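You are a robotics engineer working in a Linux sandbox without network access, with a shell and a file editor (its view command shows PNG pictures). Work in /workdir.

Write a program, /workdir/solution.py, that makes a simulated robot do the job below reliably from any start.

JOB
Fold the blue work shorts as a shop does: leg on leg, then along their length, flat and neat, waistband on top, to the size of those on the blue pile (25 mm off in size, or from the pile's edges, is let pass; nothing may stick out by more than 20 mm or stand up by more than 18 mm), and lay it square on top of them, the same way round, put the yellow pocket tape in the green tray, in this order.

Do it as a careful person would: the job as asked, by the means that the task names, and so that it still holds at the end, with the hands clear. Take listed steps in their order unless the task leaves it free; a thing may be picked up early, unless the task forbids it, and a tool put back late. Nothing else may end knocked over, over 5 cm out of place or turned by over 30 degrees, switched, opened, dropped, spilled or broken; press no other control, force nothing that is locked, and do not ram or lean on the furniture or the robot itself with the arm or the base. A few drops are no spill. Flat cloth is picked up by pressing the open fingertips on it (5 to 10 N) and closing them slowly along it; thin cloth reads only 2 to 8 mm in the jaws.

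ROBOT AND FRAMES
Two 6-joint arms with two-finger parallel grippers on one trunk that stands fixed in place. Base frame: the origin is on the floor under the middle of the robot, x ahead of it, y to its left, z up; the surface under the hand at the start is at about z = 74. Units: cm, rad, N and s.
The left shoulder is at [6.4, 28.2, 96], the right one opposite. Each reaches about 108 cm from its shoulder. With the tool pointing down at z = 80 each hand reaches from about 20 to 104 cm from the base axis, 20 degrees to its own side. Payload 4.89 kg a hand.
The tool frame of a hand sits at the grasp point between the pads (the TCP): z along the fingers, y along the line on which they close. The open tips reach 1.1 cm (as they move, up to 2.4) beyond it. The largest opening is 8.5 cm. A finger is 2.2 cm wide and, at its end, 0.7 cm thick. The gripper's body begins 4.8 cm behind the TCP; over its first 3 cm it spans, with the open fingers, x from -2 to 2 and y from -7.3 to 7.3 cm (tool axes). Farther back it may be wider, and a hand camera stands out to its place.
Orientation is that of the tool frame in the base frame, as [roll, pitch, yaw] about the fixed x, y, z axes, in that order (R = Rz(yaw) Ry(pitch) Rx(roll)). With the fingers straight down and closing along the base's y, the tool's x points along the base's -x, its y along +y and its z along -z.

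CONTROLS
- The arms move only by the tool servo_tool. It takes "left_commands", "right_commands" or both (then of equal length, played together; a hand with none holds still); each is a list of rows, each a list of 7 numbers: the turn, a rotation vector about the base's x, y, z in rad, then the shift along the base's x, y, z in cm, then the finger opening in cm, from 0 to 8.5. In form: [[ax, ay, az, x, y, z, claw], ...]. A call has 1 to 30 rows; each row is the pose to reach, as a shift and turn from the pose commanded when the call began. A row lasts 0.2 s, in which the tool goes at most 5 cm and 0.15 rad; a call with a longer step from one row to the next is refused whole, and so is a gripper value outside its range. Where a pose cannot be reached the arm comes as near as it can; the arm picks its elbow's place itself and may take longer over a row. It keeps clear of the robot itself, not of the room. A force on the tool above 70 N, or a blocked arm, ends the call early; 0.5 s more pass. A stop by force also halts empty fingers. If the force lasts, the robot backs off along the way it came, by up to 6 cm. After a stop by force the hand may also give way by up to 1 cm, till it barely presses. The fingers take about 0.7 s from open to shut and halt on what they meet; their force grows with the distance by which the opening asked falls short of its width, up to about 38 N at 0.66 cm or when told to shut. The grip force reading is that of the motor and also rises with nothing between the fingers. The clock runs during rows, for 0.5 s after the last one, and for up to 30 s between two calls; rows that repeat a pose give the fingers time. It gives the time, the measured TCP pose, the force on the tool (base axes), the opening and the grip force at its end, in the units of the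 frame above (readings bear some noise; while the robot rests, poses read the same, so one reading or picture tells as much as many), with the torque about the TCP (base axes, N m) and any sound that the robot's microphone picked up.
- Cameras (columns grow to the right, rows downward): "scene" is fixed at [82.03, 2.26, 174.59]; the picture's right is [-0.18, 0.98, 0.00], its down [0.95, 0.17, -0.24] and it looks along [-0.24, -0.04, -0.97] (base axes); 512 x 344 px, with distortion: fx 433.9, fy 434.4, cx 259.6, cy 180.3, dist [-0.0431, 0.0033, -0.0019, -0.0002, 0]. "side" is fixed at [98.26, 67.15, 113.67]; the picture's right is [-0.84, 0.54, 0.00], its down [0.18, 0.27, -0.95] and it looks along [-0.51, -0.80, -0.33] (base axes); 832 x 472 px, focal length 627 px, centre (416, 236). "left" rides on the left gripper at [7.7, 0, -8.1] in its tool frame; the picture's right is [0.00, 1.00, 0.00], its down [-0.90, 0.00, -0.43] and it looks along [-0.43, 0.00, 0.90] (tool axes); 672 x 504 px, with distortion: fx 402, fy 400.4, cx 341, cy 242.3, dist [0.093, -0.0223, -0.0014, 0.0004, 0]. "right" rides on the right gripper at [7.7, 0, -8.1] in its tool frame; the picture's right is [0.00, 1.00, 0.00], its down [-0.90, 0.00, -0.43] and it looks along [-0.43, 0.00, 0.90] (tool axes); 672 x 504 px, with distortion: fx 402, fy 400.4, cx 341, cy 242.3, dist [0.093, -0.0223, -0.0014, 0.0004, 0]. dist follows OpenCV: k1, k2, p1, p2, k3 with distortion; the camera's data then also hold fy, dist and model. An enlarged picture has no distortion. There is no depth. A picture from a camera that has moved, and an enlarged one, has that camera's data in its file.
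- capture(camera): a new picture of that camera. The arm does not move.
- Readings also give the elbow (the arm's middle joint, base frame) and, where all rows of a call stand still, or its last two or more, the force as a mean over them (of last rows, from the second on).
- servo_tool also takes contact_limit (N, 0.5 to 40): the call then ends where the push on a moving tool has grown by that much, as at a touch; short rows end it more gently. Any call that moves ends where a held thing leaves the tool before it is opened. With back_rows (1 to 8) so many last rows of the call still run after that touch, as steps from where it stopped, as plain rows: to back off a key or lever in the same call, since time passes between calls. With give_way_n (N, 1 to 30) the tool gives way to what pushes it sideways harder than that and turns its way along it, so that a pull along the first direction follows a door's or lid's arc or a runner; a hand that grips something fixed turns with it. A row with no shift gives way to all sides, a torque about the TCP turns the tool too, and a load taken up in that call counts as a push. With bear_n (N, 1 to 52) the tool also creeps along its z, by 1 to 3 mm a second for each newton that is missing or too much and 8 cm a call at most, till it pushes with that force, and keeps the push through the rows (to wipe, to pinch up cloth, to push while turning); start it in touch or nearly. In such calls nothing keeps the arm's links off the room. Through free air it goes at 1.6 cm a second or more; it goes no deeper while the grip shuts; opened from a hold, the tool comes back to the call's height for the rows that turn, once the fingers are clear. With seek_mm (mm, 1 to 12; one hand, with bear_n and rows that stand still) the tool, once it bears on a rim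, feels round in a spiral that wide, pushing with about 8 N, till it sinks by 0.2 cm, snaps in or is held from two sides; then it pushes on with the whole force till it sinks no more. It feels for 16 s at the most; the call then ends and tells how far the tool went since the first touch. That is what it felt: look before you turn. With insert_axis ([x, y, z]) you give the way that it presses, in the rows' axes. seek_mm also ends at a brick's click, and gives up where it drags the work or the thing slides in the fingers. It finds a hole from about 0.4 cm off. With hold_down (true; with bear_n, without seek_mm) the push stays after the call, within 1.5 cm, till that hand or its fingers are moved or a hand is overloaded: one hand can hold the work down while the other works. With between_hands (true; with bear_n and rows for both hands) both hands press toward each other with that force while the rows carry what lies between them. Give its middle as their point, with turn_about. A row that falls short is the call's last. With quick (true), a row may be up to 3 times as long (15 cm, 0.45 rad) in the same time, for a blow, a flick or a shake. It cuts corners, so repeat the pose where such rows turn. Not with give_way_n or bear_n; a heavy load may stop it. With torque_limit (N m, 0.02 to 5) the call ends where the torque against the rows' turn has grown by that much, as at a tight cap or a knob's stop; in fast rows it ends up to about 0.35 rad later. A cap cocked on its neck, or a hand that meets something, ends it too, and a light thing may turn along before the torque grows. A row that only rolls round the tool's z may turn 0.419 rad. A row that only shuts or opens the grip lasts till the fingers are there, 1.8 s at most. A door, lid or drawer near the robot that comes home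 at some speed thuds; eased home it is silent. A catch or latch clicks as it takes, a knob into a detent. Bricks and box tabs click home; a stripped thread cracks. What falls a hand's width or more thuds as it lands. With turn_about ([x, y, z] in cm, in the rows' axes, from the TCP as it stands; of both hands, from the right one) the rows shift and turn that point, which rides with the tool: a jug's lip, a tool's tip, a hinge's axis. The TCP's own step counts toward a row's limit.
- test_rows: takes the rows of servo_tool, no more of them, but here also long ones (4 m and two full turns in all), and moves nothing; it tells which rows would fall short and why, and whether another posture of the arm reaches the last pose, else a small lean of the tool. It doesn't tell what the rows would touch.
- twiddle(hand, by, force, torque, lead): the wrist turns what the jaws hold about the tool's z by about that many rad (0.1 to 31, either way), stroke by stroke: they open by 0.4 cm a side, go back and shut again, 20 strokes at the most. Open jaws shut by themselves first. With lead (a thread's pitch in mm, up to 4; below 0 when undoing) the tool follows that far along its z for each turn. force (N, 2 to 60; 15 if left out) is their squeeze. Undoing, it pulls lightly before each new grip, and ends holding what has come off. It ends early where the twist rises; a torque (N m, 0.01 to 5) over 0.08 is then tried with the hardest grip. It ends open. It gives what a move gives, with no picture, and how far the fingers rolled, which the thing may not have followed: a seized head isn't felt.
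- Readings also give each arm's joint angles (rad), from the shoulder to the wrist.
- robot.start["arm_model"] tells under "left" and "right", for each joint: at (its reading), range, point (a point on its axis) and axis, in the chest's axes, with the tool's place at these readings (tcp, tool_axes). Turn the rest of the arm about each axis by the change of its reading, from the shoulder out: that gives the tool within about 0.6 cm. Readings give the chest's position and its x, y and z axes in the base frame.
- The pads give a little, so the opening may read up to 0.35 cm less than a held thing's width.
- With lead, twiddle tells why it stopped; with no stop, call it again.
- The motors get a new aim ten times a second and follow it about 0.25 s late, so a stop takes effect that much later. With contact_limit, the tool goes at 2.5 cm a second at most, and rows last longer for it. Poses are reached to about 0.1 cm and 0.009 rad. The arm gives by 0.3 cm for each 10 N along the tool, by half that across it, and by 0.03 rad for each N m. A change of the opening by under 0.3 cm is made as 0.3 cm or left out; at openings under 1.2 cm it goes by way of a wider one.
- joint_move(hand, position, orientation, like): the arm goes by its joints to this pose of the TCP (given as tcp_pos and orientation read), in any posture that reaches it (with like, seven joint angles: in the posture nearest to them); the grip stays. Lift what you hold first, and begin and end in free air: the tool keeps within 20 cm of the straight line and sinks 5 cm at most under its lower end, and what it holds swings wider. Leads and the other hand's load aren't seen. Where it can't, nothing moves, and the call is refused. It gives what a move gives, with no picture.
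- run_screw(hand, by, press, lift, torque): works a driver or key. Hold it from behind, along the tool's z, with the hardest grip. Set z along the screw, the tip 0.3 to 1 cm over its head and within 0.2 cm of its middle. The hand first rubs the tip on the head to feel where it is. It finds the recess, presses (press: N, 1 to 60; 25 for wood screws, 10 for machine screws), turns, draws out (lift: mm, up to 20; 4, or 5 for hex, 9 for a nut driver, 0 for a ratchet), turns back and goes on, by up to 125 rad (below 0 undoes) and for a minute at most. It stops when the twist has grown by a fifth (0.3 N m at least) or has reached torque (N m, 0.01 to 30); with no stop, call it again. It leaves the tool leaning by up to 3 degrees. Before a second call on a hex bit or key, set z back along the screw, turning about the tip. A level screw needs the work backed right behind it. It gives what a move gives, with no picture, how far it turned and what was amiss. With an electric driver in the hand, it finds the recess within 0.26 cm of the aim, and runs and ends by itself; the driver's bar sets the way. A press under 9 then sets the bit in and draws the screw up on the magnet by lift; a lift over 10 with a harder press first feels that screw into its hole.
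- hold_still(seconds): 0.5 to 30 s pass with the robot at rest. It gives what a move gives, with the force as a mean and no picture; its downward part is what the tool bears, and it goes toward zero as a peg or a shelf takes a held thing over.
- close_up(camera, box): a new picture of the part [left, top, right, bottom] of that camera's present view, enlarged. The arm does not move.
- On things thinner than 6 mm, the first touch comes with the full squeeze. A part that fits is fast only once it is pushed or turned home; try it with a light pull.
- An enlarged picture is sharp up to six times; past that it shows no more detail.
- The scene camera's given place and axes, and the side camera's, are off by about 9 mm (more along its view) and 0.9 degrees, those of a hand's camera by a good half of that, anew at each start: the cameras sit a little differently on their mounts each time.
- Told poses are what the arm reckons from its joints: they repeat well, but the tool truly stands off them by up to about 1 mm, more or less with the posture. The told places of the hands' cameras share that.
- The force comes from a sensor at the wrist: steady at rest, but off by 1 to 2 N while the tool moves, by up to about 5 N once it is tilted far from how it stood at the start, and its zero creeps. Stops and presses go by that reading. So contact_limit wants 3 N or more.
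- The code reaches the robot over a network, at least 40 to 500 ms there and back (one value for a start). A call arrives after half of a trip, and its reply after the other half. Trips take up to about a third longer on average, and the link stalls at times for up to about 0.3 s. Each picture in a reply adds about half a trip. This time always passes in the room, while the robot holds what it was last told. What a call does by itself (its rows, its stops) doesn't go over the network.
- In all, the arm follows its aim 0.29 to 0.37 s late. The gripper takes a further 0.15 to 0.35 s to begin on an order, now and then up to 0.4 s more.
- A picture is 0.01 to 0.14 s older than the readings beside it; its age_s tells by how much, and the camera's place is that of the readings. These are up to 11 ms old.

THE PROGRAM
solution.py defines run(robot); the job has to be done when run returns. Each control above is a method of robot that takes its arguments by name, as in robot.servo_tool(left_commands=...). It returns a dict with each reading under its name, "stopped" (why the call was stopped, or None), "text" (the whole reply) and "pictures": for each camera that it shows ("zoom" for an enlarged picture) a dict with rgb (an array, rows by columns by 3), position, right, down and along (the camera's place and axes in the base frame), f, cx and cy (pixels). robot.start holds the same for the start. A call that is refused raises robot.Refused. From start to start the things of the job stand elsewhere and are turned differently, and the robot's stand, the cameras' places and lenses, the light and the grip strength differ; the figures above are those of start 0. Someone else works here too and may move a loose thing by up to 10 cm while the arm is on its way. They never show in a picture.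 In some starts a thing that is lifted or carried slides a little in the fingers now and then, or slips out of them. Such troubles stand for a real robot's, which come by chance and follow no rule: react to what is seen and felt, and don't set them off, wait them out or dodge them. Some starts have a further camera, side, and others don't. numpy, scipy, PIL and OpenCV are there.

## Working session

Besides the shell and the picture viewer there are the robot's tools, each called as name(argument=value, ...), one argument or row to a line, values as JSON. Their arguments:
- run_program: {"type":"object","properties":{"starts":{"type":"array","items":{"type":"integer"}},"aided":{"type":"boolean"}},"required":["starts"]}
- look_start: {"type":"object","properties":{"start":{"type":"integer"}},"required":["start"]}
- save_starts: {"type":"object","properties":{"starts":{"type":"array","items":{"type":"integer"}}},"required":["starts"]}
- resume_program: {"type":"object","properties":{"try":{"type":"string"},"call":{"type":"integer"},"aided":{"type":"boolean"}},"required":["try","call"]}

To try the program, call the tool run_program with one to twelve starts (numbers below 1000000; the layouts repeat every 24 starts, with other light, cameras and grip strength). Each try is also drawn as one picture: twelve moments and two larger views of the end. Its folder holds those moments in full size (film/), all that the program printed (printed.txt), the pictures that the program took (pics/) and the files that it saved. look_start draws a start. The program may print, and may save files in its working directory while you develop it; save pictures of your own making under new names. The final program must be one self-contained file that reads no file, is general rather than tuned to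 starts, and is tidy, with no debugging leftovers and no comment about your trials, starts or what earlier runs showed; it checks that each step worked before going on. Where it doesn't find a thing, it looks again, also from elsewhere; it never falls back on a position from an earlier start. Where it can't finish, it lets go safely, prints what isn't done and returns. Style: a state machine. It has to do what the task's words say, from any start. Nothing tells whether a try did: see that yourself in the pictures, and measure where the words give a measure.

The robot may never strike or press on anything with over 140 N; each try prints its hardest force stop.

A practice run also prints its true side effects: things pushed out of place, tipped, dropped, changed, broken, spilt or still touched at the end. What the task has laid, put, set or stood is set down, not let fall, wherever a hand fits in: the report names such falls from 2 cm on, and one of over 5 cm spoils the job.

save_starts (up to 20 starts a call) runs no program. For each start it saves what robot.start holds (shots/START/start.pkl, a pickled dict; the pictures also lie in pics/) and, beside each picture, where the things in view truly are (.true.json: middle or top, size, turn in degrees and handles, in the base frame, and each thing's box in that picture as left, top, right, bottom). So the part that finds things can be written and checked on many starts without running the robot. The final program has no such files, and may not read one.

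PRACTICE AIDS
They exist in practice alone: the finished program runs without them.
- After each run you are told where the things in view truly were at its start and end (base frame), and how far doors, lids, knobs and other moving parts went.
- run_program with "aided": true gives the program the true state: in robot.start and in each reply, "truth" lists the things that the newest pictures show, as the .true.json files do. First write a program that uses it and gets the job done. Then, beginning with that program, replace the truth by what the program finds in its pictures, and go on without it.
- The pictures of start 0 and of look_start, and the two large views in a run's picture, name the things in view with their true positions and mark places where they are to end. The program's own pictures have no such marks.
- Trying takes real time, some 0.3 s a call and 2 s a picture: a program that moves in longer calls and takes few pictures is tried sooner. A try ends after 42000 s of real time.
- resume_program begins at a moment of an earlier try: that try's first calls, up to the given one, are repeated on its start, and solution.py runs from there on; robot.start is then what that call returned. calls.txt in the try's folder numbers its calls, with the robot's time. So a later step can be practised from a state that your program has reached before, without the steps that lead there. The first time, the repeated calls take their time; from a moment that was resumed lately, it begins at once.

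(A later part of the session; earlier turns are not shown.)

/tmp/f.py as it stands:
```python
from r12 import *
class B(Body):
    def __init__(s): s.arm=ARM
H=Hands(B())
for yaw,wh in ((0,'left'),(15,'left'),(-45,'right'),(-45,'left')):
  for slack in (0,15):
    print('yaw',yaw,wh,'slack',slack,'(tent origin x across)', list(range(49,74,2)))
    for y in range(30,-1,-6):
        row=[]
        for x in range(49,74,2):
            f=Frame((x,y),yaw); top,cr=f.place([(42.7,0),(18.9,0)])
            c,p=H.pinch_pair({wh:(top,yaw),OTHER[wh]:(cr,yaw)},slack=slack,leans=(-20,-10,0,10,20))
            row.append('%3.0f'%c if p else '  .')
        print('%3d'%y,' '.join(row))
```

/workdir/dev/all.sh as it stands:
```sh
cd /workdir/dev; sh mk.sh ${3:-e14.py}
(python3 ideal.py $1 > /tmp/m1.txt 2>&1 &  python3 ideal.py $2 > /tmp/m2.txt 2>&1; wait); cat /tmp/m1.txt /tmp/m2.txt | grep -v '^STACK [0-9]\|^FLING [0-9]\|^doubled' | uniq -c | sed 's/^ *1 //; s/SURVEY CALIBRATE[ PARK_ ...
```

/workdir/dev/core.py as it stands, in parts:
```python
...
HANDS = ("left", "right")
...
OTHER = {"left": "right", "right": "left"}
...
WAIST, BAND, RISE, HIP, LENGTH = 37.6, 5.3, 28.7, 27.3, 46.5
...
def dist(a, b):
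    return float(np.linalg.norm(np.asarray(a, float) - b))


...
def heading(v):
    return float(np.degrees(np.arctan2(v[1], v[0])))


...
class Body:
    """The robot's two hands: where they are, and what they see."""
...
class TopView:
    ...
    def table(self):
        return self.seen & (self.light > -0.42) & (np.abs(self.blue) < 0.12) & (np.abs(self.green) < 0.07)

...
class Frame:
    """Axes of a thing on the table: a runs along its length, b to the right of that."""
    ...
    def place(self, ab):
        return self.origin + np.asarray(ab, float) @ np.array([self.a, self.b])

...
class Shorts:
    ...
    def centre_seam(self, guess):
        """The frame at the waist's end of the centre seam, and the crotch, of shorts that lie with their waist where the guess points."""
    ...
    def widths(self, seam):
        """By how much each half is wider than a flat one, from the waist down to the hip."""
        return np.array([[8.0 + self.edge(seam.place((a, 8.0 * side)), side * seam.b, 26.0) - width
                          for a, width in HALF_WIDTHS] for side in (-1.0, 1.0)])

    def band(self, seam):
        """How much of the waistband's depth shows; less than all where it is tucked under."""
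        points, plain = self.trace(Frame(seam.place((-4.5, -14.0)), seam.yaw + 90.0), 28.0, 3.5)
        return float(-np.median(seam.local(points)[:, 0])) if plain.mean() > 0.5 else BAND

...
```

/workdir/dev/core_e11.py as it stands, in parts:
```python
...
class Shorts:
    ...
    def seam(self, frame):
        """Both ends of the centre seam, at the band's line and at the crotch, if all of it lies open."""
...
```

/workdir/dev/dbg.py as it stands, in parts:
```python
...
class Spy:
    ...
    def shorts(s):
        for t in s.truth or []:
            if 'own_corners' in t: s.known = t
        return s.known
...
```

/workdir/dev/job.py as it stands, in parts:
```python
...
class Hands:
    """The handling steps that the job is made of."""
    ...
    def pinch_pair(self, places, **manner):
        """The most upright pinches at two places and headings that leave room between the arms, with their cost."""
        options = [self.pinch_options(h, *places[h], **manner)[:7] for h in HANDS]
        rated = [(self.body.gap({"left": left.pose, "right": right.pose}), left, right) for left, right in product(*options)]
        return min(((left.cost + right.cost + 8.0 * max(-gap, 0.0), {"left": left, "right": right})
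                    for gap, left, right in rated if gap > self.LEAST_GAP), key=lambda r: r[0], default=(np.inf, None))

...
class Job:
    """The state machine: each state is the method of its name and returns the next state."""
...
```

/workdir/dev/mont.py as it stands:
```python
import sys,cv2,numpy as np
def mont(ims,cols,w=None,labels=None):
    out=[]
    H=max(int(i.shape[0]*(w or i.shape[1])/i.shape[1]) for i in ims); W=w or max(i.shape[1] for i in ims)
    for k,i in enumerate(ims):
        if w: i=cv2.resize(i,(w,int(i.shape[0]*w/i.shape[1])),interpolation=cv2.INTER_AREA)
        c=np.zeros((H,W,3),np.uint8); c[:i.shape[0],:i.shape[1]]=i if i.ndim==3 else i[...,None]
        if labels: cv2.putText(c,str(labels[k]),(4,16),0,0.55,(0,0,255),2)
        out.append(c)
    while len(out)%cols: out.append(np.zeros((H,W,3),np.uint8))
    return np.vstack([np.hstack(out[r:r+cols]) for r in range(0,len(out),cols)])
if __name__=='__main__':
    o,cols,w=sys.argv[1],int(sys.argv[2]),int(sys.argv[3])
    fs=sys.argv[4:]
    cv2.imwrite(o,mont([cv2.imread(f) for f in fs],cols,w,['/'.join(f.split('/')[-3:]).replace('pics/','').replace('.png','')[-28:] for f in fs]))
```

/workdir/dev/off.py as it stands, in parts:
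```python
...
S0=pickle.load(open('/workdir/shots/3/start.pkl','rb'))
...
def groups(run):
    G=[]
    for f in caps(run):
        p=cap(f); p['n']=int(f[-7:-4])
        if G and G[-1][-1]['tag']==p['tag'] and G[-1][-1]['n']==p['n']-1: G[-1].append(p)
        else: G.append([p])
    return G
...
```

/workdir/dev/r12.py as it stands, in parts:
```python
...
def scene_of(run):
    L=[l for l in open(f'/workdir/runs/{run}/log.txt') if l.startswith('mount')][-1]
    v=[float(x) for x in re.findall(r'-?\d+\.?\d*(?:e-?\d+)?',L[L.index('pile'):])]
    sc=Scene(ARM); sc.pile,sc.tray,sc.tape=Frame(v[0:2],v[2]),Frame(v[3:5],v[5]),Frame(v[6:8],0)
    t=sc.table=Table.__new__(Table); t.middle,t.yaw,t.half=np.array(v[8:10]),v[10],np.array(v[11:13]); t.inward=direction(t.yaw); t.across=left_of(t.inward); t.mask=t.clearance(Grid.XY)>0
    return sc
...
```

```bash
grep -h '^area' /tmp/mock/3/log.txt /tmp/mock/5/log.txt | cut -c1-260; cd /workdir/dev; cat s11.py; grep -n "WARN" /tmp/m1.txt /tmp/m2.txt | cut -c1-700
```

```text
area 610.3125 seam None lay None
area 1086.5625 seam (array([85.7,  8.3]), 0.656822445232744, array([57.1,  7.9]), 28.599999999999998, [[-10.9, -9.8, -5.3], [-10.9, -9.9, -5.8]], 'band', 4.249999999999989) lay (array([49.,  8.]), 0.0, [array([49., 33.]), array([ 49., -17.])], 8.14088821411132
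area 1759.4375 seam (array([93.1, 12.1]), 0.36408713775270757, array([64.3, 11.9]), 28.80000000000001, [[-0.1, -1.1, 0.0], [0.1, -1.1, -0.1]], 'band', 4.0) lay (array([49., 12.]), 0.0, [array([49. , 39.2]), array([ 49. , -15.2])], 13.134317398071289)
area 1760.0625 seam (array([93. , 12.1]), 0.24954450011390183, array([64.3, 12. ]), 28.700000000000006, [[-0.1, -0.9, 0.0], [0.1, -1.1, 0.0]], 'band', 3.9999999999999982) lay (array([49., 12.]), 0.0, [array([49. , 39.2]), array([ 49. , -15.2])], 13.13431739807
area 1760.0 seam (array([93. , 12.1]), 0.24954450011390183, array([64.3, 12. ]), 28.700000000000006, [[-0.1, -0.9, 0.0], [0.1, -1.1, 0.0]], 'band', 3.999999999999999) lay (array([49., 12.]), 0.0, [array([49. , 39.2]), array([ 49. , -15.2])], 13.134317398071289
area 1760.0625 seam (array([93. , 12.1]), 0.24954450011390183, array([64.3, 12. ]), 28.700000000000006, [[-0.1, -1.1, 0.1], [0.1, -1.1, 0.0]], 'band', 3.9999999999999982) lay (array([49., 12.]), 0.0, [array([49. , 39.2]), array([ 49. , -15.2])], 13.13431739807
area 611.4375 seam None lay None
area 1081.375 seam (array([95.7,  9.9]), -0.5043512292237676, array([67.1, 10.1]), 28.6, [[-10.9, -10.1, -6.0], [-10.9, -9.9, -5.5]], 'band', 4.250000000000003) lay (array([59., 10.]), 0.0, [array([59., 35.]), array([ 59., -15.])], 8.18914794921875)
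area 1751.625 seam (array([102.7,  16.3]), -0.01771774426260514, array([74.4, 16.3]), 28.299999999999997, [[-0.2, -1.4, -0.5], [0.3, -0.6, 0.4]], 'band', 3.7500000000000036) lay (array([59., 16.]), 0.0, [array([59. , 43.2]), array([ 59. , -11.2])], 13.13338756
area 1720.375 seam (array([100.1,  19.5]), 9.456824563377934, array([72.1, 14.8]), 28.4, [[0.1, -1.4, -0.3], [0.0, -0.8, 0.1]], 'band', 3.75) lay (array([57., 12.]), 10.0, [array([53.1, 39. ]), array([ 62.6, -14.7])], 12.460948944091797)
area 1720.4375 seam (array([100.1,  19.5]), 9.456824563377934, array([72.1, 14.8]), 28.4, [[0.1, -1.4, -0.3], [0.0, -0.8, 0.1]], 'band', 3.75) lay (array([57., 12.]), 10.0, [array([53.1, 39. ]), array([ 62.6, -14.7])], 12.460948944091797)
area 1751.625 seam (array([102.7,  16.3]), -0.01771774426260514, array([74.4, 16.3]), 28.299999999999997, [[-0.2, -1.4, -0.5], [0.3, -0.6, 0.4]], 'band', 3.7500000000000036) lay (array([59., 16.]), 0.0, [array([59. , 43.2]), array([ 59. , -11.2])], 13.13338756
"""measures of tents"""
from r12 import *
ims=[]
for spec in sys.argv[1].split(','):
    r,ns=spec.split(':'); r=r.replace('_','_start'); sc=scene_of(r)
    for g in groups(r):
        if g[0]['tag']!='INSPECT' or str(g[0]['n']) not in ns.split('+'): continue
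        ps=[p for p in g if p['camera'] in HANDS]; sh=sc.shorts(ps)
        seam,c=sh.centre_seam(Frame((0,0),sc.table.yaw)); rise=dist(seam.origin,c)
        W=np.array([[8.0+sh.edge(seam.place((a,8.0*s)),s*seam.b,28.0)-w for a,w in ((-2.0,18.9),(-12,22.8),(-22,26.0))] for s in (-1,1)])
        pts,plain=sh.trace(seam.moved((-5.5,0)),20,4.0)
        band=Frame(seam.place((-4.5,-14.0)),seam.yaw+90); bp,bpl=sh.trace(band,28.0,3.5); ba=seam.local(bp)[:,0]
        top=[sh.edge(seam.place((-10,b)),seam.a,20)-10 for b in (-14,-7,7,14)]
        print(r[4:],g[0]['n'],'yaw %.0f rise %.1f'%(seam.yaw,rise),W.ravel(),'plain %.2f'%plain.mean(),'band %.1f %.2f'%(np.median(ba),bpl.mean()),'top',np.array(top))
        m=seam.place((-20,0)); k=8; im=zoom(ps,m,(26,36),74.7,k,2.5,False); px=lambda p:(int((m[1]+36-p[1])*k),int((m[0]+26-p[0])*k))
        for q in (seam.origin,c): cv2.circle(im,px(q),5,(255,0,255),1)
        for q in bp[::4]: cv2.circle(im,px(q),1,(0,0,255),1)
        cv2.putText(im,'%s #%d'%(r[4:],g[0]['n']),(30,im.shape[0]-8),0,0.5,(0,255,255),1); ims.append(im)
cv2.imwrite('/tmp/a.png',mont(ims,4,480))
/tmp/m1.txt:35:## layout 6 reach 20.0 | spread [37. 12.] 0 over -15 | spread [37. 12.] 0 over -15 | spread [37. 12.] 0 over -15 | run41 | tilt [0, 10] | double [79. 40.] 10 hem [12.2 16.4] | tilt [0, 0] | lanes 8 8 | WARN STACK ['call 86 row 5 right unreachable [ 47. -48.  82.]', 'call 86 row 7 right unreachable [ 47. -49.  84.]']
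/tmp/m1.txt:40:## layout 7 reach 20.0 | WARN CALIBRATE ['call 10 row 2 left unreachable [ 85.  21. 106.]', 'call 10 row 3 left unreachable [ 86.  22. 103.]'] | spread [71. 18.] -45 over -5 | spread [69. 22.] -50 over -1 | WARN SPREAD ['call 50 row 3 left unreachable [ 87.  45. 127.]'] | spread [69. 22.] -50 over -1 | WARN SPREAD ['call 66 row 2 left unreachable [ 87.  44. 127.]', 'call 66 row 3 left unreachable [ 88.  45. 127.]'] | spread [71. 20.] -50 over -4 | WARN SPREAD ['call 89 row 3 left unreachable [ 87.  44. 127.]', 'call 89 row 4 left unreachable [ 88.  45. 127.]', 'call 89 row 5 left unreachable [ 88.  46. 127.]'] | run50 | tilt [0, 25] | double [103.  -6.] -55 hem [-1.7 -5.9] | t
/tmp/m1.txt:45:## layout 8 reach 20.0 | WARN CALIBRATE ['call 10 row 2 left unreachable [ 87.  33. 106.]', 'call 10 row 3 left unreachable [ 88.  34. 103.]'] | spread [71. 18.] -45 over -5 | spread [69. 20.] -50 over -3 | WARN SPREAD ['call 47 row 3 left unreachable [ 87.  43. 127.]'] | spread [69. 20.] -50 over -3 | WARN SPREAD ['call 63 row 3 left unreachable [ 88.  43. 127.]'] | run50 | tilt [10, 30] | double [103.  -6.] -55 hem [-1.7 -5.9] | tilt [0, 0] | lanes 11 11 | WARN STOW_TAPE ['call 110 row 1 gap -3.9', 'call 110 row 2 gap -3.9']
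```

```bash
cd /workdir/dev; grep -n "4\.0\|-4\b\|band" mock.py | cut -c1-260; cat r12.py | head -30; cat off.py
```

```text
36:        s.v[:,2]-=981*dt; s.v*=0.985; p=s.x+s.v*dt; fl=floor(s.x); touch=(p[:,2]<fl)&(s.x[:,2]>fl-4)
83:                low=min((p+R@q)[2] for q in ([0,7.3,-4.8],[0,-7.3,-4.8],[10,0,-8.1]))
124:        fill(flat(s.pile.place(C.along_outline(C.PILE_OUTLINE,3)),76.8),(70,76,92)); fill(flat(s.tray.place([(-4.2,-7),(4.2,-7),(4.2,7),(-4.2,7)]),76),(30,110,45))
from off import *
import importlib.util
exec(open('/workdir/dev/job.py').read())
import ast
def scene_of(run):
    L=[l for l in open(f'/workdir/runs/{run}/log.txt') if l.startswith('mount')][-1]
    v=[float(x) for x in re.findall(r'-?\d+\.?\d*(?:e-?\d+)?',L[L.index('pile'):])]
    sc=Scene(ARM); sc.pile,sc.tray,sc.tape=Frame(v[0:2],v[2]),Frame(v[3:5],v[5]),Frame(v[6:8],0)
    t=sc.table=Table.__new__(Table); t.middle,t.yaw,t.half=np.array(v[8:10]),v[10],np.array(v[11:13]); t.inward=direction(t.yaw); t.across=left_of(t.inward); t.mask=t.clearance(Grid.XY)>0
    return sc
if __name__=='__main__':
  ims=[]
  for r in sys.argv[1].split(','):
    sc=scene_of(r)
    for g in groups(r):
        if g[0]['tag']!='TAKE_TAIL': continue
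        sh=sc.shorts(g[:1]); c=(76,12); im=zoom(g[:1],c,(22,26),74.7,9,2.5)
        px=lambda p:(int((c[1]+26-p[1])*9),int((c[0]+22-p[0])*9))
        for tip,way,ang in corners(sh.mask,3.0): cv2.circle(im,px(tip),7,(255,0,255),1); cv2.putText(im,'%d'%ang,px(tip-3*way),0,0.5,(255,0,255),1)
        cv2.polylines(im,[np.array([px(p) for p in Grid.outline(sh.mask)])],True,(0,255,0),1)
        cv2.putText(im,r,(30,im.shape[0]-8),0,0.5,(0,255,255),1); ims.append(im)
  cv2.imwrite('/tmp/a.png',mont(ims,4,468))
import sys,pickle,glob,re; sys.path.insert(0,'/workdir/dev')
from core import *
from mont import mont
np.set_printoptions(precision=1,suppress=True,linewidth=220)
S0=pickle.load(open('/workdir/shots/3/start.pkl','rb'))
ARM={h:Arm(S0,h) for h in HANDS}
def cap(f):
    p=pickle.load(open(f,'rb')); p['rgb']=cv2.imdecode(p['rgb'],1); s=p['state']
    if 'mounting' in p: p=remounted(p,p['mounting'])
    p['hidden']=robot_mask(p,p['camera'],{h:(ARM[h],np.array(s[h+'_tcp_pos']),Rotation.from_euler('xyz',s[h+'_orientation']).as_matrix(),s[h+'_opening']) for h in HANDS})
    return p
def caps(run): return sorted(glob.glob(f'/workdir/runs/{run}/**/cap*.pkl',recursive=True))
def show(img):
    "grid image -> robot's view (x up, y left), BGR"
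    if img.ndim==2: img=np.dstack([img.astype(np.uint8)*255]*3)
    return np.ascontiguousarray(img.transpose(1,0,2)[::-1,::-1,::-1])
def poly(img,pts,col,closed=True,w=1): cv2.polylines(img,[Grid.cells(pts).reshape(-1,1,2)],closed,col,w)
def dot(img,p,col,r=4): cv2.circle(img,tuple(int(v) for v in Grid.cells(np.asarray(p)[:2])),r,col,-1)
def ortho_of(ps,z=74.7,box=(35,125,-55,65),scale=1,own=True):
    img=np.zeros(Grid.SHAPE+(3,),np.uint8)
    for p in ps:
        v=TopView(p,z); img[v.seen]=v.rgb[v.seen]
    img=(255*(img/255.)**0.7).astype(np.uint8)
    if own:
        for t in ps[-1]['truth'] or []:
            if 'own_corners' in t:
                for k,c in enumerate(t['own_corners']+[t['neck']]): dot(img,c,[(255,0,0),(255,0,0),(0,255,0),(0,255,0),(255,255,0)][k],3)
    (c0,r0),(c1,r1)=Grid.cells((box[0],box[2])),Grid.cells((box[1],box[3]))
    return show(img[r0:r1,c0:c1])
def groups(run):
    G=[]
    for f in caps(run):
        p=cap(f); p['n']=int(f[-7:-4])
        if G and G[-1][-1]['tag']==p['tag'] and G[-1][-1]['n']==p['n']-1: G[-1].append(p)
        else: G.append([p])
    return G
def raw(p):
    im=(255*(p['rgb']/255.)**0.7).astype(np.uint8)[...,::-1]
    return np.ascontiguousarray(im[::-1,::-1] if p['camera'] in HANDS and np.array(p['down'])[2]>0.3 else im)
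def zoom(p,c,half=22,z=75.0,px=18,gain=2.0,ticks=True):
    "top view around c, x up / y left, ticks each 10 cm"
    hx,hy=(half,half) if np.isscalar(half) else half
    X,Y=np.meshgrid(c[0]+hx-np.arange(int(2*hx*px))/px,c[1]+hy-np.arange(int(2*hy*px))/px,indexing='ij')
    ps=p if isinstance(p,list) else [p]; out=np.zeros(X.shape+(3,),np.uint8)
    for q in ps:
        pix,d=project(q,np.dstack([X,Y,np.full(X.shape,z)]))
        ok=cv2.remap(np.uint8(~q['hidden']),pix,None,cv2.INTER_NEAREST).astype(bool)&(d>1)
        if len(ps)==1: ok[:]=True
        out[ok]=cv2.remap(q['rgb'],pix,None,cv2.INTER_CUBIC)[ok]
    im=np.ascontiguousarray((255*(1-np.exp(-gain*out/255.)) /(1-np.exp(-gain))).astype(np.uint8)[...,::-1])
    if ticks:
        for x in range(0,140,10):
            for y in range(-80,80,10):
                u,v=int((c[1]+hy-y)*px),int((c[0]+hx-x)*px); cv2.drawMarker(im,(u,v),(0,0,255),0,5)
                if 0<v<im.shape[0] and 0<=u<10*px: cv2.putText(im,str(x),(2,v),0,0.4,(0,0,255),1)
                if 0<u<im.shape[1] and 0<=v<10*px: cv2.putText(im,str(y),(u,10),0,0.4,(0,0,255),1)
    for t in ps[-1]['truth'] or []:
        if 'own_corners' in t:
            for k,q in enumerate(t['own_corners']+[t['neck']]): cv2.circle(im,(int((c[1]+hy-q[1])*px),int((c[0]+hx-q[0])*px)),4,[(0,0,255),(0,128,255),(0,255,0),(0,160,0),(0,255,255)][k],-1)
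    return im
```

```bash
cd /workdir/dev; sed -n 120,140p mock.py | cut -c1-330
cat > s13.py <<'EOF'
"""would INSPECT accept the tents of earlier runs, and can the seam be pinched?"""
from r12 import *
class R:
    start=S0; Refused=Exception
for r in sys.argv[1].split(','):
    r=r.replace('_','_start'); sc=scene_of(r); H=Hands(Body(R())); k=0
    for g in groups(r):
        if g[0]['tag']!='INSPECT': continue
        ps=[p for p in g if p['camera'] in HANDS][-2:]; sh=sc.shorts(ps)
        if not sh or sh.area<900: continue
        k+=1; seam,c=sh.centre_seam(Frame((0,0),sc.table.yaw)); w=sh.widths(seam); rise=dist(seam.origin,c); slack=min(0.15*(k-2),0.8)
        ok=abs(rise-RISE)<2.3+slack and sh.band(seam)>BAND-1-slack and -2-2*slack<w.min() and w.max()<4.5+2*slack
        s=''
        if ok:
            top,crotch=seam.place([(-1.7,0.3),(3.2-rise,0.3)]); yaw=heading(top-crotch)
            o=sorted([(round(H.pinch_pair({h:(top,yaw+sk),OTHER[h]:(crotch,yaw-sk)},leans=Job.LEANS)[0]),h,sk) if H.pinch_pair({h:(top,yaw+sk),OTHER[h]:(crotch,yaw-sk)},leans=Job.LEANS)[1] else (999,h,sk) for h in HANDS for sk in (0,-15,15)])
            s=str(o[:4])
        print(r[4:],g[0]['n'],'o',seam.origin,'yaw %.0f rise %.1f'%(seam.yaw,rise),w.ravel(),'band %.1f'%sh.band(seam),ok,s)
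EOF
ls ../runs | tail -12; python3 s13.py $(ls ../runs | grep '^016' | sed 's/start//' | paste -sd,)
```

```text
            if d.min()>3 and np.abs(px).max()<1500: cv2.fillPoly(im,[np.int32(px*8)],col,shift=3)
        flat=lambda q,z:np.c_[q,np.full(len(q),z)]
        for a in np.arange(-8.5,53,6.15):
            for b in np.arange(-85.5,24,5.5): fill(flat(s.tray.place([(a,b),(a+6.15,b),(a+6.15,b+5.5),(a,b+5.5)]),74),(205,192,180))
        fill(flat(s.pile.place(C.along_outline(C.PILE_OUTLINE,3)),76.8),(70,76,92)); fill(flat(s.tray.place([(-4.2,-7),(4.2,-7),(4.2,7),(-4.2,7)]),76),(30,110,45))
        ring=np.array([C.direction(a) for a in range(0,360,30)]); fill(flat(s.tape[:2]+2.5*ring,s.tape[2]+1.2),(215,160,20)); fill(flat(s.tape[:2]+1.3*ring,s.tape[2]+1.2),(35,35,38))
        for t in s.cloth.T[np.argsort(s.cloth.x[s.cloth.T,2].mean(1))]: fill(s.cloth.x[t],(70,76,92))
        for idx,w in s.cloth.lines:
            px,d=C.project(p,(s.cloth.x[idx]*w[...,None]).sum(1))
            if d.min()>3 and np.abs(px).max()<1500: cv2.polylines(im,[np.int32(px*8)],False,(52,57,70),2,cv2.LINE_AA,3)
        p['rgb']=im; r=s.reply(); r['pictures']={camera:p}
        if camera in C.HANDS: s.film.append(im[::-1,::-1,::-1])
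        return r
if __name__=='__main__':
    from mont import mont
    for n in map(int,sys.argv[1].split(',')):
        d=f'/tmp/mock/{n}'; os.makedirs(d,exist_ok=True); os.chdir(d); os.system('rm -f *')
        spec=importlib.util.spec_from_file_location('sol','/workdir/solution.py'); sol=importlib.util.module_from_spec(spec); spec.loader.exec_module(sol)
        m=Mock(n,tuple(sys.argv[2].split(',')) if len(sys.argv)>2 and sys.argv[2]!='-' else None,[float(x) for x in sys.argv[3].split(',')] if len(sys.argv)>3 else ()); sol.run(m)
        print('start',n,'t %.0f'%m.t,'warnings',len(m.warn),m.warn[::max(1,len(m.warn)//5)][:6])
        if m.film: cv2.imwrite('film.png',mont([np.ascontiguousarray(f) for f in m.film[4:]],5,340))
015_start48
015_start50
015_start55
015_start59
015_start61
015_start73
016_start27
016_start33
016_start40
016_start45
016_start72
016_start79
start27 54 o [84.6  5.7] yaw -12 rise 30.2 [-6.5 -2.8  3.6 -9.8 -2.8  2.4] band 3.8 False 
start27 64 o [84.2  5.3] yaw -12 rise 28.0 [-0.3  0.6  0.8  0.2  0.5  1.6] band 5.2 True [(0, 'right', -15), (0, 'right', 0), (0, 'right', 15), (10, 'left', -15)]
start27 74 o [83.2  4. ] yaw -13 rise 27.8 [ 0.3  0.7  0.9 -0.1  0.6  1.4] band 5.3 True [(0, 'right', -15), (0, 'right', 0), (0, 'right', 15), (10, 'left', -15)]
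start27 84 o [80.9  5.1] yaw -10 rise 27.0 [-0.3 -1.5  0.9  0.5  0.8  0.7] band 4.7 True [(0, 'right', -15), (0, 'right', 0), (0, 'right', 15), (10, 'left', -15)]
start27 94 o [80.   3.9] yaw -12 rise 27.7 [-0.4  0.2  1.   0.7  0.4  1.1] band 4.8 True [(0, 'right', -15), (0, 'right', 0), (0, 'right', 15), (10, 'left', -15)]
start27 110 o [81.7  6.8] yaw -2 rise 25.2 [-0.9  1.7  1.8 -2.6  1.2  5.8] band 4.0 False 
start33 46 o [95.7  9.3] yaw -14 rise 31.0 [ -6.2  -3.    2.2 -10.9  -3.4   3. ] band 4.8 False 
start33 56 o [92.5 19.7] yaw 12 rise 26.5 [-0.7  1.1  2.1 -2.5  0.8  1.4] band 3.0 False 
start33 66 o [87.4 25. ] yaw 22 rise 28.1 [ 0.7  1.1  2.7 -1.3  0.6  1.7] band 4.3 True [(2, 'left', -15), (2, 'left', 0), (2, 'left', 15), (999, 'right', -15)]
start33 76 o [89.9 14.2] yaw 8 rise 27.7 [-10.9  -3.    6.2 -10.9  -7.6  -1.8] band 5.3 False 
start33 86 o [85.  15.4] yaw -0 rise 24.4 [  4.9   2.   -0.7 -10.9  -3.7   4.9] band 5.3 False 
start33 102 o [85.4 -5.3] yaw -1 rise 26.3 [ -1.3   5.8   9.  -10.8 -12.5 -11.9] band 5.3 False 
start40 56 o [91.1 -0.1] yaw -14 rise 32.4 [ -8.6  -4.8  -4.2 -10.9  -4.1   1.8] band 5.7 False 
start40 66 o [95.7 15.2] yaw 4 rise 29.1 [ 0.5  1.3  2.4 -0.7  0.5  1.3] band 6.0 True [(15, 'left', -15), (15, 'left', 0), (15, 'left', 15), (999, 'right', -15)]
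start40 107 o [100.9  12.3] yaw -14 rise 30.1 [-10.8 -14.8 -17.   -7.3  -1.2   2.3] band 5.3 False 
start40 123 o [95.4  0.5] yaw -3 rise 26.2 [-5.5  0.8  0.9 -1.1  1.   2.1] band 3.2 False 
start40 133 o [93.4 14.1] yaw 2 rise 26.4 [-4.3  1.1  1.2 -1.1  1.2  1.7] band 3.5 False 
start45 39 o [74.6  3.6] yaw -18 rise 29.2 [-6.7 -3.3  1.2 -5.7 -0.8  3.9] band 4.0 False 
start45 49 o [71.4  4.9] yaw -12 rise 26.7 [-0.6  1.3  2.  -1.   2.   3.3] band 4.0 False 
start45 59 o [71.9  5.1] yaw -13 rise 26.0 [-8.9  1.2  2.2 -0.2  1.7  3.4] band 3.0 False 
start45 69 o [69.7  3.3] yaw -17 rise 25.0 [-1.1  1.1  1.6  2.2  3.9  2.1] band 3.8 False 
start45 79 o [64.9  0.7] yaw -5 rise 22.3 [  5.1   9.2   9.  -10.9  -2.1  -4.6] band 5.8 False 
start45 95 o [67.4 -2.2] yaw -17 rise 21.6 [ -8.5  -6.5  -3.4  -2.3  -0.2 -17. ] band 5.3 False 
start45 105 o [69.6 11.1] yaw 3 rise 23.3 [-2.6  1.8  4.6 -0.3  1.8  2.9] band 3.4 False 
start72 46 o [87.   2.6] yaw -20 rise 28.5 [ -3.3  -2.    0.3 -10.9   0.9   3.7] band 5.4 False 
start72 56 o [83.9  6.2] yaw -20 rise 24.5 [0.1 0.8 1.3 0.5 0.  2.3] band 5.0 False 
start72 66 o [80.7  4.2] yaw -26 rise 23.1 [ 0.6  0.7  0.9  0.3  2.8 -6.8] band 4.9 False 
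start72 76 o [80.7  4.7] yaw -10 rise 23.4 [  3.5   6.5   7.4 -10.9  -5.1  -2.7] band 6.2 False 
start72 86 o [79.9  5. ] yaw -8 rise 23.5 [  3.7   7.1   8.3 -10.9  -5.4  -2.7] band 6.5 False 
start72 102 o [89.4  7.6] yaw -6 rise 26.7 [ 0.3  0.3  0.6  0.  -0.2  0.6] band 5.5 True [(10, 'left', -15), (10, 'left', 0), (10, 'left', 15), (27, 'right', 15)]
start79 57 o [87.4  2.7] yaw -45 rise 20.6 [-2.6  1.4  3.4 -3.  -2.  -3.8] band 3.9 False 
start79 60 o [87.5  2.9] yaw -42 rise 20.6 [-2.7  1.6  3.6 -3.  -3.3  4.8] band 3.9 False 
start79 70 o [74.7  9.3] yaw -43 rise 11.5 [ 10.9   8.9 -17.    0.5 -14.8 -17. ] band 5.3 False 
start79 73 o [73.2  8.1] yaw -43 rise 11.8 [ 13.2 -14.8 -17.   -1.2 -14.8 -17. ] band 5.3 False 
start79 83 o [86.5 -2.8] yaw -46 rise 26.8 [ -1.1   1.1   2.  -10.9  -5.6  -6.2] band 3.5 False 
start79 86 o [86.5 -2.6] yaw -46 rise 26.6 [ -1.3   1.1   1.9 -10.9  -5.7  -6. ] band 2.8 False 
```

```bash
cd /workdir/dev; grep -n "lines" mock.py | head -3 | cut -c1-400
```

```text
27:        D=Delaunay(s.uv); s.lines=[]
29:            k=D.find_simplex(q); w=np.einsum('nij,nj->ni',D.transform[k,:2],q-D.transform[k,2]); s.lines.append((D.simplices[k],np.c_[w,1-w.sum(1)]))
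127:        for idx,w in s.cloth.lines:
```

```bash
cd /workdir/dev; sed -n 28p mock.py | cut -c1-400
```

```text
        for q in (np.linspace((4,-18.5),(4,18.5),20),np.linspace((4,0),(28.3,0),14)):
```

```bash
cd /workdir/dev; sed -i '28s/(4,-18.5),(4,18.5)/(5.3,-18.5),(5.3,18.5)/; 28s/(4,0),(28.3,0)/(5.3,0),(28.3,0)/' mock.py; time sh all.sh 0,3,5 8,11,13 e15.py; for f in core job; do cp $f.py ${f}_e15.py; done
```

```text
.. LIFT_HEAP TAKE_TAIL SPREAD INSPECT OK t 222
## layout 0 reach 20.0 | spread [55.  8.] -0 over -3 | spread [55. 16.] -0 over -3 | run50 | tilt [10, 20] | double [99. 28.] 5 hem [1.3 3.5] | tilt [0, 0] | lanes 0 11
.. REGRIP SPREAD INSPECT OK t 203
## layout 3 reach 17.0 | spread [49.  8.] 0 over -2 | spread [49. 12.] 0 over -2 | run50 | tilt [0, 10] | double [95. 28.] 5 hem [2.2 4.3] | tilt [0, 0] | lanes 11 11
.. LIFT_HEAP TAKE_TAIL SPREAD INSPECT OK t 222
## layout 5 reach 20.0 | spread [59. 10.] 0 over -2 | spread [59. 16.] 0 over -2 | run50 | tilt [20, 30] | double [105.  22.] 0 hem [1.6 1.6] | tilt [0, 0] | lanes 11 11
.. REGRIP SPREAD INSPECT OK t 194
## layout 8 reach 20.0 | WARN CALIBRATE ['call 10 row 2 left unreachable [ 87.  33. 106.]', 'call 10 row 3 left unreachable [ 88.  34. 103.]'] | spread [71. 18.] -45 over -5 | spread [69. 20.] -50 over -3 | WARN SPREAD ['call 47 row 3 left unreachable [ 87.  43. 127.]'] | run50 | tilt [10, 30] | double [103.  -6.] -55 hem [-1.7 -5.9] | tilt [0, 0] | lanes 11 11 | WARN STOW_TAPE ['call 94 row 1 gap -3.9', 'call 94 row 2 gap -3.9']
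.. LIFT_HEAP TAKE_TAIL SPREAD INSPECT OK t 212
## layout 11 reach 20.0 | spread [45.  2.] 0 over -13 | spread [43. 10.] 0 over -11 | run50 | tilt [0, 10] | double [89. 24.] 5 hem [11.2 13.3] | tilt [0, 0] | lanes 8 8
.. REGRIP SPREAD INSPECT OK t 186
## layout 13 reach 16.0 | spread [51.  8.] 0 over -4 | spread [49. 12.] 0 over -2 | run50 | tilt [0, 10] | double [95. 28.] 5 hem [2.2 4.3] | tilt [0, 0] | lanes 11 11
real	1m35.855s
user	2m50.109s
sys	0m4.803s
```

run_program(
  starts=[96,99,101,104,107,109],
  aided=true,
)

```text
start 96: the program ran to its end; ended at 295 s after 129 calls; force stops 0; side effects: none; picture: runs/017_start96/film.png
truly, at the start (base frame, cm): blue work shorts middle [87.1, 3.3, 76.6], its own corners (two of the hem, then the upper outer ends) [[87.8, 11.3, 74.1], [93.0, -5.5, 74.1], [86.3, 4.2, 76.1], [89.0, 5.9, 76.8]], the middle of its top edge [89.2, 11.2, 76.4], 21% lying open; yellow pocket tape middle [68.9, 24.9, 75.4], turned 175.0 degrees; green tray top [60.5, -36.0, 74.4], turned -90.0 degrees; green tray middle [60.5, -36.0, 75.2], turned -90.0 degrees; folded blue work shorts middle [84.9, -32.7, 76.4], turned -85.0 degrees; folded blue work shorts middle [84.2, -32.6, 74.8], turned -88.0 degrees
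truly, at the end (base frame, cm): blue work shorts middle [83.6, -30.7, 78.2], its own corners (two of the hem, then the upper outer ends) [[91.9, -45.5, 78.6], [92.7, -43.3, 77.3], [97.5, -34.4, 80.3], [99.8, -34.4, 78.1]], the middle of its top edge [97.2, -16.9, 78.1], 30% lying open; yellow pocket tape middle [60.4, -36.0, 75.8], turned 178.0 degrees; green tray top [60.5, -36.0, 74.4], turned -90.0 degrees; green tray middle [60.5, -36.0, 75.2], turned -90.0 degrees; folded blue work shorts middle [84.9, -32.7, 76.4], turned -85.0 degrees; folded blue work shorts middle [84.2, -32.6, 74.8], turned -88.0 degrees
CHECK_LEGS: an arm fell short
doubled FOLD C [-0.2, 1.0, 74.4] W [-0.9, 18.4, 76.6] [-0.3, 18.5, 74.6] H [-45.5, 29.3, 75.5] [-44.9, 25.6, 76.0] top 77.9 box [[-45
FLING 1 STACK C [33.0, 0.4, 75.6] W [32.9, 17.6, 77.3] [34.1, 17.5, 74.9] H [26.1, 28.3, 76.3] [24.4, 25.3, 75.2] top 82.6 box [[7.1, 
STACK 1 CHECK_STACK C [27.3, 0.8, 78.1] W [26.2, 18.2, 80.3] [28.4, 18.4, 78.1] H [19.6, 28.8, 78.6] [20.6, 26.7, 77.3] top 80.7 box [[-0.0,
SURVEY CALIBRATE PARK_TAPE PARK_TAPE PARK_TAPE INSPECT LIFT_HEAP TAKE_TAIL SPREAD INSPECT LIFT_HEAP TAKE_TAIL SPREAD INSPECT REGRIP SPREAD INSPECT REGRIP SPREAD INSPECT LEG_ON_LEG LAY_DOUBLED CHECK_LEGS CHECK_LEGS FOLD FLING STACK CHECK_STACK STOW_TAPE CHECK_TAPE t 294

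start 99: the program ran to its end; ended at 218 s after 103 calls; force stops 0; side effects: none; picture: runs/017_start99/film.png
truly, at the start (base frame, cm): blue work shorts middle [76.5, -0.6, 76.6], its own corners (two of the hem, then the upper outer ends) [[80.3, 6.5, 74.1], [78.6, -11.0, 74.1], [76.2, 0.5, 76.1], [79.3, 1.1, 76.8]], the middle of its top edge [81.5, 5.9, 76.4], 21% lying open; yellow pocket tape middle [70.3, 31.2, 75.4], turned 158.0 degrees; green tray top [55.5, -36.0, 74.4], turned -90.0 degrees; green tray middle [55.5, -36.0, 75.2], turned -90.0 degrees; folded blue work shorts middle [85.8, -34.5, 76.4], turned -90.0 degrees; folded blue work shorts middle [84.9, -34.6, 74.8], turned -93.0 degrees
truly, at the end (base frame, cm): blue work shorts middle [84.2, -33.0, 78.2], its own corners (two of the hem, then the upper outer ends) [[93.2, -47.5, 79.4], [91.4, -49.9, 78.4], [98.7, -37.0, 80.2], [99.3, -37.3, 78.2]], the middle of its top edge [98.9, -20.0, 78.0], 31% lying open; yellow pocket tape middle [55.4, -36.1, 75.8], turned 171.0 degrees; green tray top [55.5, -36.0, 74.4], turned -90.0 degrees; green tray middle [55.5, -36.0, 75.2], turned -90.0 degrees; folded blue work shorts middle [85.8, -34.5, 76.4], turned -90.0 degrees; folded blue work shorts middle [84.9, -34.6, 74.8], turned -93.0 degrees
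CHECK_LEGS: an arm fell short
doubled FOLD C [-0.2, 0.9, 74.5] W [-0.4, 17.7, 77.1] [-0.6, 18.4, 74.7] H [-46.8, 29.0, 74.1] [-46.8, 30.5, 76.6] top 78.4 box [[-45
FLING 1 STACK C [32.9, 0.4, 75.4] W [33.7, 17.2, 76.8] [33.2, 17.4, 74.6] H [27.6, 27.7, 75.4] [22.5, 29.1, 74.1] top 82.3 box [[7.7, 
STACK 1 CHECK_STACK C [26.9, 1.0, 78.0] W [26.7, 18.0, 80.2] [27.3, 18.3, 78.2] H [21.2, 28.5, 79.4] [19.4, 30.9, 78.4] top 81.4 box [[0.2, 
SURVEY CALIBRATE PARK_TAPE PARK_TAPE PARK_TAPE INSPECT LIFT_HEAP TAKE_TAIL SPREAD INSPECT REGRIP SPREAD INSPECT LEG_ON_LEG LAY_DOUBLED CHECK_LEGS CHECK_LEGS FOLD FLING STACK CHECK_STACK STOW_TAPE CHECK_TAPE t 218

start 101: the program ran to its end; ended at 300 s after 134 calls; force stops 2, the hardest at 70 N; side effects: none; picture: runs/017_start101/film.png
truly, at the start (base frame, cm): blue work shorts middle [88.6, 5.3, 76.6], its own corners (two of the hem, then the upper outer ends) [[91.0, 13.0, 74.1], [92.5, -4.6, 74.1], [88.0, 6.3, 76.1], [91.0, 7.4, 76.8]], the middle of its top edge [92.3, 12.6, 76.4], 21% lying open; yellow pocket tape middle [63.4, 28.0, 75.4], turned 45.0 degrees; green tray top [65.5, -36.0, 74.4], turned -90.0 degrees; green tray middle [65.5, -36.0, 75.2], turned -90.0 degrees; folded blue work shorts middle [90.5, -31.7, 76.4], turned -84.0 degrees; folded blue work shorts middle [89.8, -31.6, 74.8], turned -86.0 degrees
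truly, at the end (base frame, cm): blue work shorts middle [79.0, 12.1, 74.9], its own corners (two of the hem, then the upper outer ends) [[60.8, -15.4, 75.1], [64.3, 44.5, 74.2], [101.4, 27.3, 75.0], [97.4, -7.2, 75.0]], the middle of its top edge [100.3, 10.4, 74.1], 69% lying open; yellow pocket tape middle [63.2, -53.9, 75.4], turned 44.0 degrees; green tray top [65.5, -36.0, 74.4], turned -90.0 degrees
LAY_DOUBLED: stopped in row 22 (right hand): the force on the tool passed its limit at 70 N (the readings are from after the stop); the commanded pose is now the measured one
doubled INSPECT C [-9.1, 17.7, 75.0] W [-1.7, 15.9, 74.1] [-5.2, 14.9, 75.0] H [-35.5, 26.5, 74.1] [-38.5, 32.5, 70.1] top 79.1 box [[-3
time cap
Not done: fold the shorts and lay them on the pile
Not done: put the tape in the tray
SURVEY CALIBRATE PARK_TAPE PARK_TAPE PARK_TAPE INSPECT LIFT_HEAP TAKE_TAIL SPREAD INSPECT LIFT_HEAP TAKE_TAIL SPREAD INSPECT REGRIP SPREAD INSPECT LEG_ON_LEG LAY_DOUBLED LAY_DOUBLED CHECK_LEGS INSPECT LIFT_HEAP TAKE_TAIL SPREAD INSPECT REGRIP SPREAD INSPECT REGRIP SPREAD INSPECT t 300

start 104: the program ran to its end; ended at 46 s after 49 calls; force stops 0; side effects: none; picture: runs/017_start104/film.png
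truly, at the start (base frame, cm): blue work shorts middle [84.7, -3.9, 76.6], its own corners (two of the hem, then the upper outer ends) [[92.3, -1.2, 74.1], [79.2, -12.9, 74.1], [85.2, -2.8, 76.1], [87.9, -4.5, 76.8]], the middle of its top edge [92.8, -2.5, 76.4], 21% lying open; yellow pocket tape middle [91.8, 33.6, 75.4], turned 160.0 degrees; green tray top [42.1, -15.2, 74.4], turned -135.0 degrees; green tray middle [42.1, -15.2, 75.2], turned -135.0 degrees; folded blue work shorts middle [60.2, -34.6, 76.4], turned -127.0 degrees; folded blue work shorts middle [59.9, -33.9, 74.8], turned -129.0 degrees
truly, at the end (base frame, cm): blue work shorts middle [84.7, -3.9, 76.6], its own corners (two of the hem, then the upper outer ends) [[92.3, -1.2, 74.1], [79.2, -12.9, 74.1], [85.2, -2.8, 76.1], [87.9, -4.5, 76.8]], the middle of its top edge [92.8, -2.5, 76.4], 21% lying open; yellow pocket tape middle [91.8, 33.6, 75.4], turned 160.0 degrees; green tray top [42.1, -15.2, 74.4], turned -135.0 degrees; folded blue work shorts middle [60.2, -34.6, 76.4], turned -127.0 degrees; folded blue work shorts middle [59.9, -33.9, 74.8], turned -129.0 degrees; green tray middle [42.1, -15.2, 75.2], turned -135.0 degrees
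CALIBRATE: an arm fell short
CALIBRATE: an arm fell short
CALIBRATE: an arm fell short
CALIBRATE: an arm fell short
CALIBRATE: an arm fell short
CALIBRATE: an arm fell short
CALIBRATE: an arm fell short
Not done: fold the shorts and lay them on the pile
Not done: put the tape in the tray
SURVEY CALIBRATE CALIBRATE CALIBRATE CALIBRATE CALIBRATE CALIBRATE CALIBRATE t 46

start 107: the program ran to its end; ended at 341 s after 147 calls; force stops 0; side effects: none; picture: runs/017_start107/film.png
truly, at the start (base frame, cm): blue work shorts middle [58.1, 1.4, 76.6], its own corners (two of the hem, then the upper outer ends) [[62.0, 8.4, 74.1], [59.9, -9.1, 74.1], [57.8, 2.5, 76.1], [60.9, 3.0, 76.8]], the middle of its top edge [63.3, 7.7, 76.4], 21% lying open; yellow pocket tape middle [53.1, 22.7, 75.4], turned -170.0 degrees; green tray top [40.5, -41.0, 74.4], turned -90.0 degrees; folded blue work shorts middle [65.3, -42.7, 76.4], turned -85.0 degrees; folded blue work shorts middle [64.6, -42.6, 74.8], turned -87.0 degrees; green tray middle [40.5, -41.0, 75.2], turned -90.0 degrees
truly, at the end (base frame, cm): blue work shorts middle [64.7, -41.0, 78.3], its own corners (two of the hem, then the upper outer ends) [[70.3, -55.5, 77.4], [75.1, -54.9, 77.6], [79.9, -45.0, 77.7], [79.1, -43.0, 80.1]], the middle of its top edge [78.3, -27.4, 78.3], 31% lying open; yellow pocket tape middle [40.2, -40.9, 75.8], turned -169.0 degrees; green tray top [40.5, -41.0, 74.4], turned -90.0 degrees; green tray middle [40.5, -41.0, 75.2], turned -90.0 degrees; folded blue work shorts middle [65.3, -42.7, 76.4], turned -85.0 degrees; folded blue work shorts middle [64.6, -42.6, 74.8], turned -87.0 degrees
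doubled INSPECT C [-3.8, 18.6, 74.1] W [-0.6, 12.9, 74.1] [-6.9, 10.5, 75.7] H [-28.0, 31.8, 75.4] [-33.2, 36.3, 75.9] top 79.2 box [[-3
doubled FOLD C [-0.3, 1.2, 75.2] W [-0.9, 19.2, 74.8] [-0.7, 16.4, 76.5] H [-43.6, 28.9, 78.0] [-44.4, 25.9, 76.2] top 78.7 box [[-46
FLING 1 STACK C [31.0, 2.1, 74.3] W [28.3, 16.5, 74.1] [33.7, 16.0, 77.1] H [22.9, 27.5, 75.7] [27.2, 26.0, 74.1] top 82.3 box [[8.1, 
STACK 1 CHECK_STACK C [27.6, 1.2, 78.3] W [27.8, 18.9, 77.7] [27.2, 16.8, 80.1] H [17.4, 28.6, 77.4] [22.3, 28.4, 77.6] top 80.8 box [[1.5, 
CHECK_STACK: an arm fell short
SURVEY CALIBRATE PARK_TAPE PARK_TAPE INSPECT LIFT_HEAP TAKE_TAIL SPREAD INSPECT LIFT_HEAP TAKE_TAIL SPREAD INSPECT LEG_ON_LEG LAY_DOUBLED CHECK_LEGS INSPECT LIFT_HEAP TAKE_TAIL SPREAD INSPECT REGRIP SPREAD INSPECT LEG_ON_LEG LAY_DOUBLED CHECK_LEGS FOLD FLING STACK CHECK_STACK CHECK_STACK STOW_TAPE CHECK_TAPE t 340

start 109: the program ran to its end; ended at 301 s after 138 calls; force stops 0; side effects: none; picture: runs/017_start109/film.png
truly, at the start (base frame, cm): blue work shorts middle [81.3, 4.3, 76.6], its own corners (two of the hem, then the upper outer ends) [[81.6, 12.3, 74.1], [87.8, -4.2, 74.1], [80.5, 5.1, 76.1], [83.1, 7.0, 76.8]], the middle of its top edge [83.0, 12.3, 76.4], 21% lying open; yellow pocket tape middle [54.1, 13.7, 75.4], turned 41.0 degrees; green tray top [55.5, -36.0, 74.4], turned -90.0 degrees; green tray middle [55.5, -36.0, 75.2], turned -90.0 degrees; folded blue work shorts middle [84.9, -35.3, 76.4], turned -98.0 degrees; folded blue work shorts middle [84.4, -34.5, 74.8], turned -100.0 degrees
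truly, at the end (base frame, cm): blue work shorts middle [83.8, -33.3, 78.2], its own corners (two of the hem, then the upper outer ends) [[88.4, -47.8, 77.4], [86.0, -50.2, 79.1], [99.2, -39.4, 77.6], [96.3, -40.7, 79.1]], the middle of its top edge [99.7, -23.4, 80.7], 30% lying open; yellow pocket tape middle [55.6, -36.0, 75.8], turned 41.0 degrees; green tray top [55.5, -36.0, 74.4], turned -90.0 degrees; green tray middle [55.5, -36.0, 75.2], turned -90.0 degrees; folded blue work shorts middle [84.9, -35.3, 76.4], turned -98.0 degrees; folded blue work shorts middle [84.4, -34.5, 74.8], turned -100.0 degrees
doubled FOLD C [-0.7, 0.3, 75.9] W [-0.1, 17.6, 74.1] [-1.6, 18.7, 76.0] H [-46.8, 27.9, 76.2] [-42.3, 31.2, 75.2] top 77.2 box [[-46
FLING 1 STACK C [32.7, 0.3, 77.8] W [33.5, 16.2, 74.1] [32.3, 18.2, 76.1] H [22.1, 26.6, 77.3] [21.9, 29.2, 78.4] top 82.8 box [[9.5, 
STACK 1 CHECK_STACK C [26.5, 1.4, 80.7] W [28.6, 17.3, 77.6] [25.9, 19.0, 79.1] H [19.2, 27.3, 77.4] [17.2, 30.0, 79.1] top 80.9 box [[0.5, 
SURVEY CALIBRATE PARK_TAPE PARK_TAPE INSPECT LIFT_HEAP TAKE_TAIL SPREAD INSPECT REGRIP SPREAD INSPECT REGRIP SPREAD INSPECT REGRIP LIFT_HEAP TAKE_TAIL SPREAD INSPECT REGRIP SPREAD INSPECT REGRIP SPREAD INSPECT LEG_ON_LEG LAY_DOUBLED CHECK_LEGS FOLD FLING STACK CHECK_STACK STOW_TAPE CHECK_TAPE t 301
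```

```bash
cd /workdir/dev; cat r15.py; python3 r15.py 017_start96,017_start99,017_start107,017_start109; grep -h "^truth" ../runs/017_start99/log.txt | cut -c1-2500
```

```text
from r12 import *
ims=[]
for r in sys.argv[1].split(','):
    L=[l for l in open(f'/workdir/runs/{r}/log.txt') if l.startswith('covers')][-1]; v=[float(x) for x in re.findall(r'-?\d+\.?\d*',L[L.index('pile'):])]; P=Frame(v[:2],v[2])
    for g in groups(r):
        if g[0]['tag'] not in ('CHECK_STACK','end','pat','PRESS'): continue
        for p in g:
            if p['camera']!='right': continue
            k=11; A,B=np.meshgrid(33-np.arange(40*k)/k,-6+np.arange(42*k)/k,indexing='ij'); XY=P.place(np.dstack([A,B]))
            pix,d=project(p,np.dstack([XY,np.full(A.shape,78.0)])); im=cv2.remap(p['rgb'],pix,None,cv2.INTER_CUBIC)
            im=np.ascontiguousarray((255*(1-np.exp(-2.5*im/255.))/(1-np.exp(-2.5))).astype(np.uint8)[...,::-1])
            cv2.polylines(im,[np.int32([( (b+6)*k,(33-a)*k) for a,b in PILE_OUTLINE])],True,(0,255,0),1)
            cv2.putText(im,'%s %s #%d'%(r[4:],g[0]['tag'],p['n']),(30,im.shape[0]-8),0,0.5,(0,0,255),1); ims.append(im)
cv2.imwrite('/tmp/a.png',mont(ims,4,462))
truth [{'name': 'blue work shorts', 'centre': [84.2, -33.0, 78.2], 'corners': [[72.2, -20.0, 78.7], [72.3, -47.2, 79.3], [91.4, -49.9, 78.4], [98.8, -19.6, 78.8]], 'top_z': 81.4, 'own_corners': [[93.2, -47.5, 79.4], [91.4, -49.9, 78.4], [98.7, -37.0, 80.2], [99.3, -37.3, 78.2]], 'lies_open': 0.31, 'neck': [98.9, -20.0, 78.0]}, {'name': 'yellow pocket tape', 'centre': [53.4, -54.6, 75.4], 'size': [5.0, 4.8, 2.8], 'yaw': 169.0, 'tilt': 0, 'foot_top_z': [74.0, 76.8]}, {'name': 'green tray', 'top': [55.5, -36.0, 74.4], 'size': [13.0, 7.6], 'yaw': -90.0}, {'name': 'folded blue work shorts', 'centre': [85.8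, -34.5, 76.4], 'size': [31.7, 27.8, 1.6], 'yaw': -90.0, 'tilt': 0, 'foot_top_z': [75.6, 77.2]}, {'name': 'folded blue work shorts', 'centre': [84.9, -34.6, 74.8], 'size': [31.7, 27.8, 1.6], 'yaw': -93.0, 'tilt': 0, 'foot_top_z': [73.7, 75.8]}]Traceback (most recent call last):
  File "/workdir/dev/r15.py", line 4, in <module>
    L=[l for l in open(f'/workdir/runs/{r}/log.txt') if l.startswith('covers')][-1]; v=[float(x) for x in re.findall(r'-?\d+\.?\d*',L[L.index('pile'):])]; P=Frame(v[:2],v[2])
      ~~~~~~~~~~~~~~~~~~~~~~~~~~~~~~~~~~~~~~~~~~~~~~~~~~~~~~~~~~~~~~~~~~~~~~~~~^^^^
IndexError: list index out of range
```

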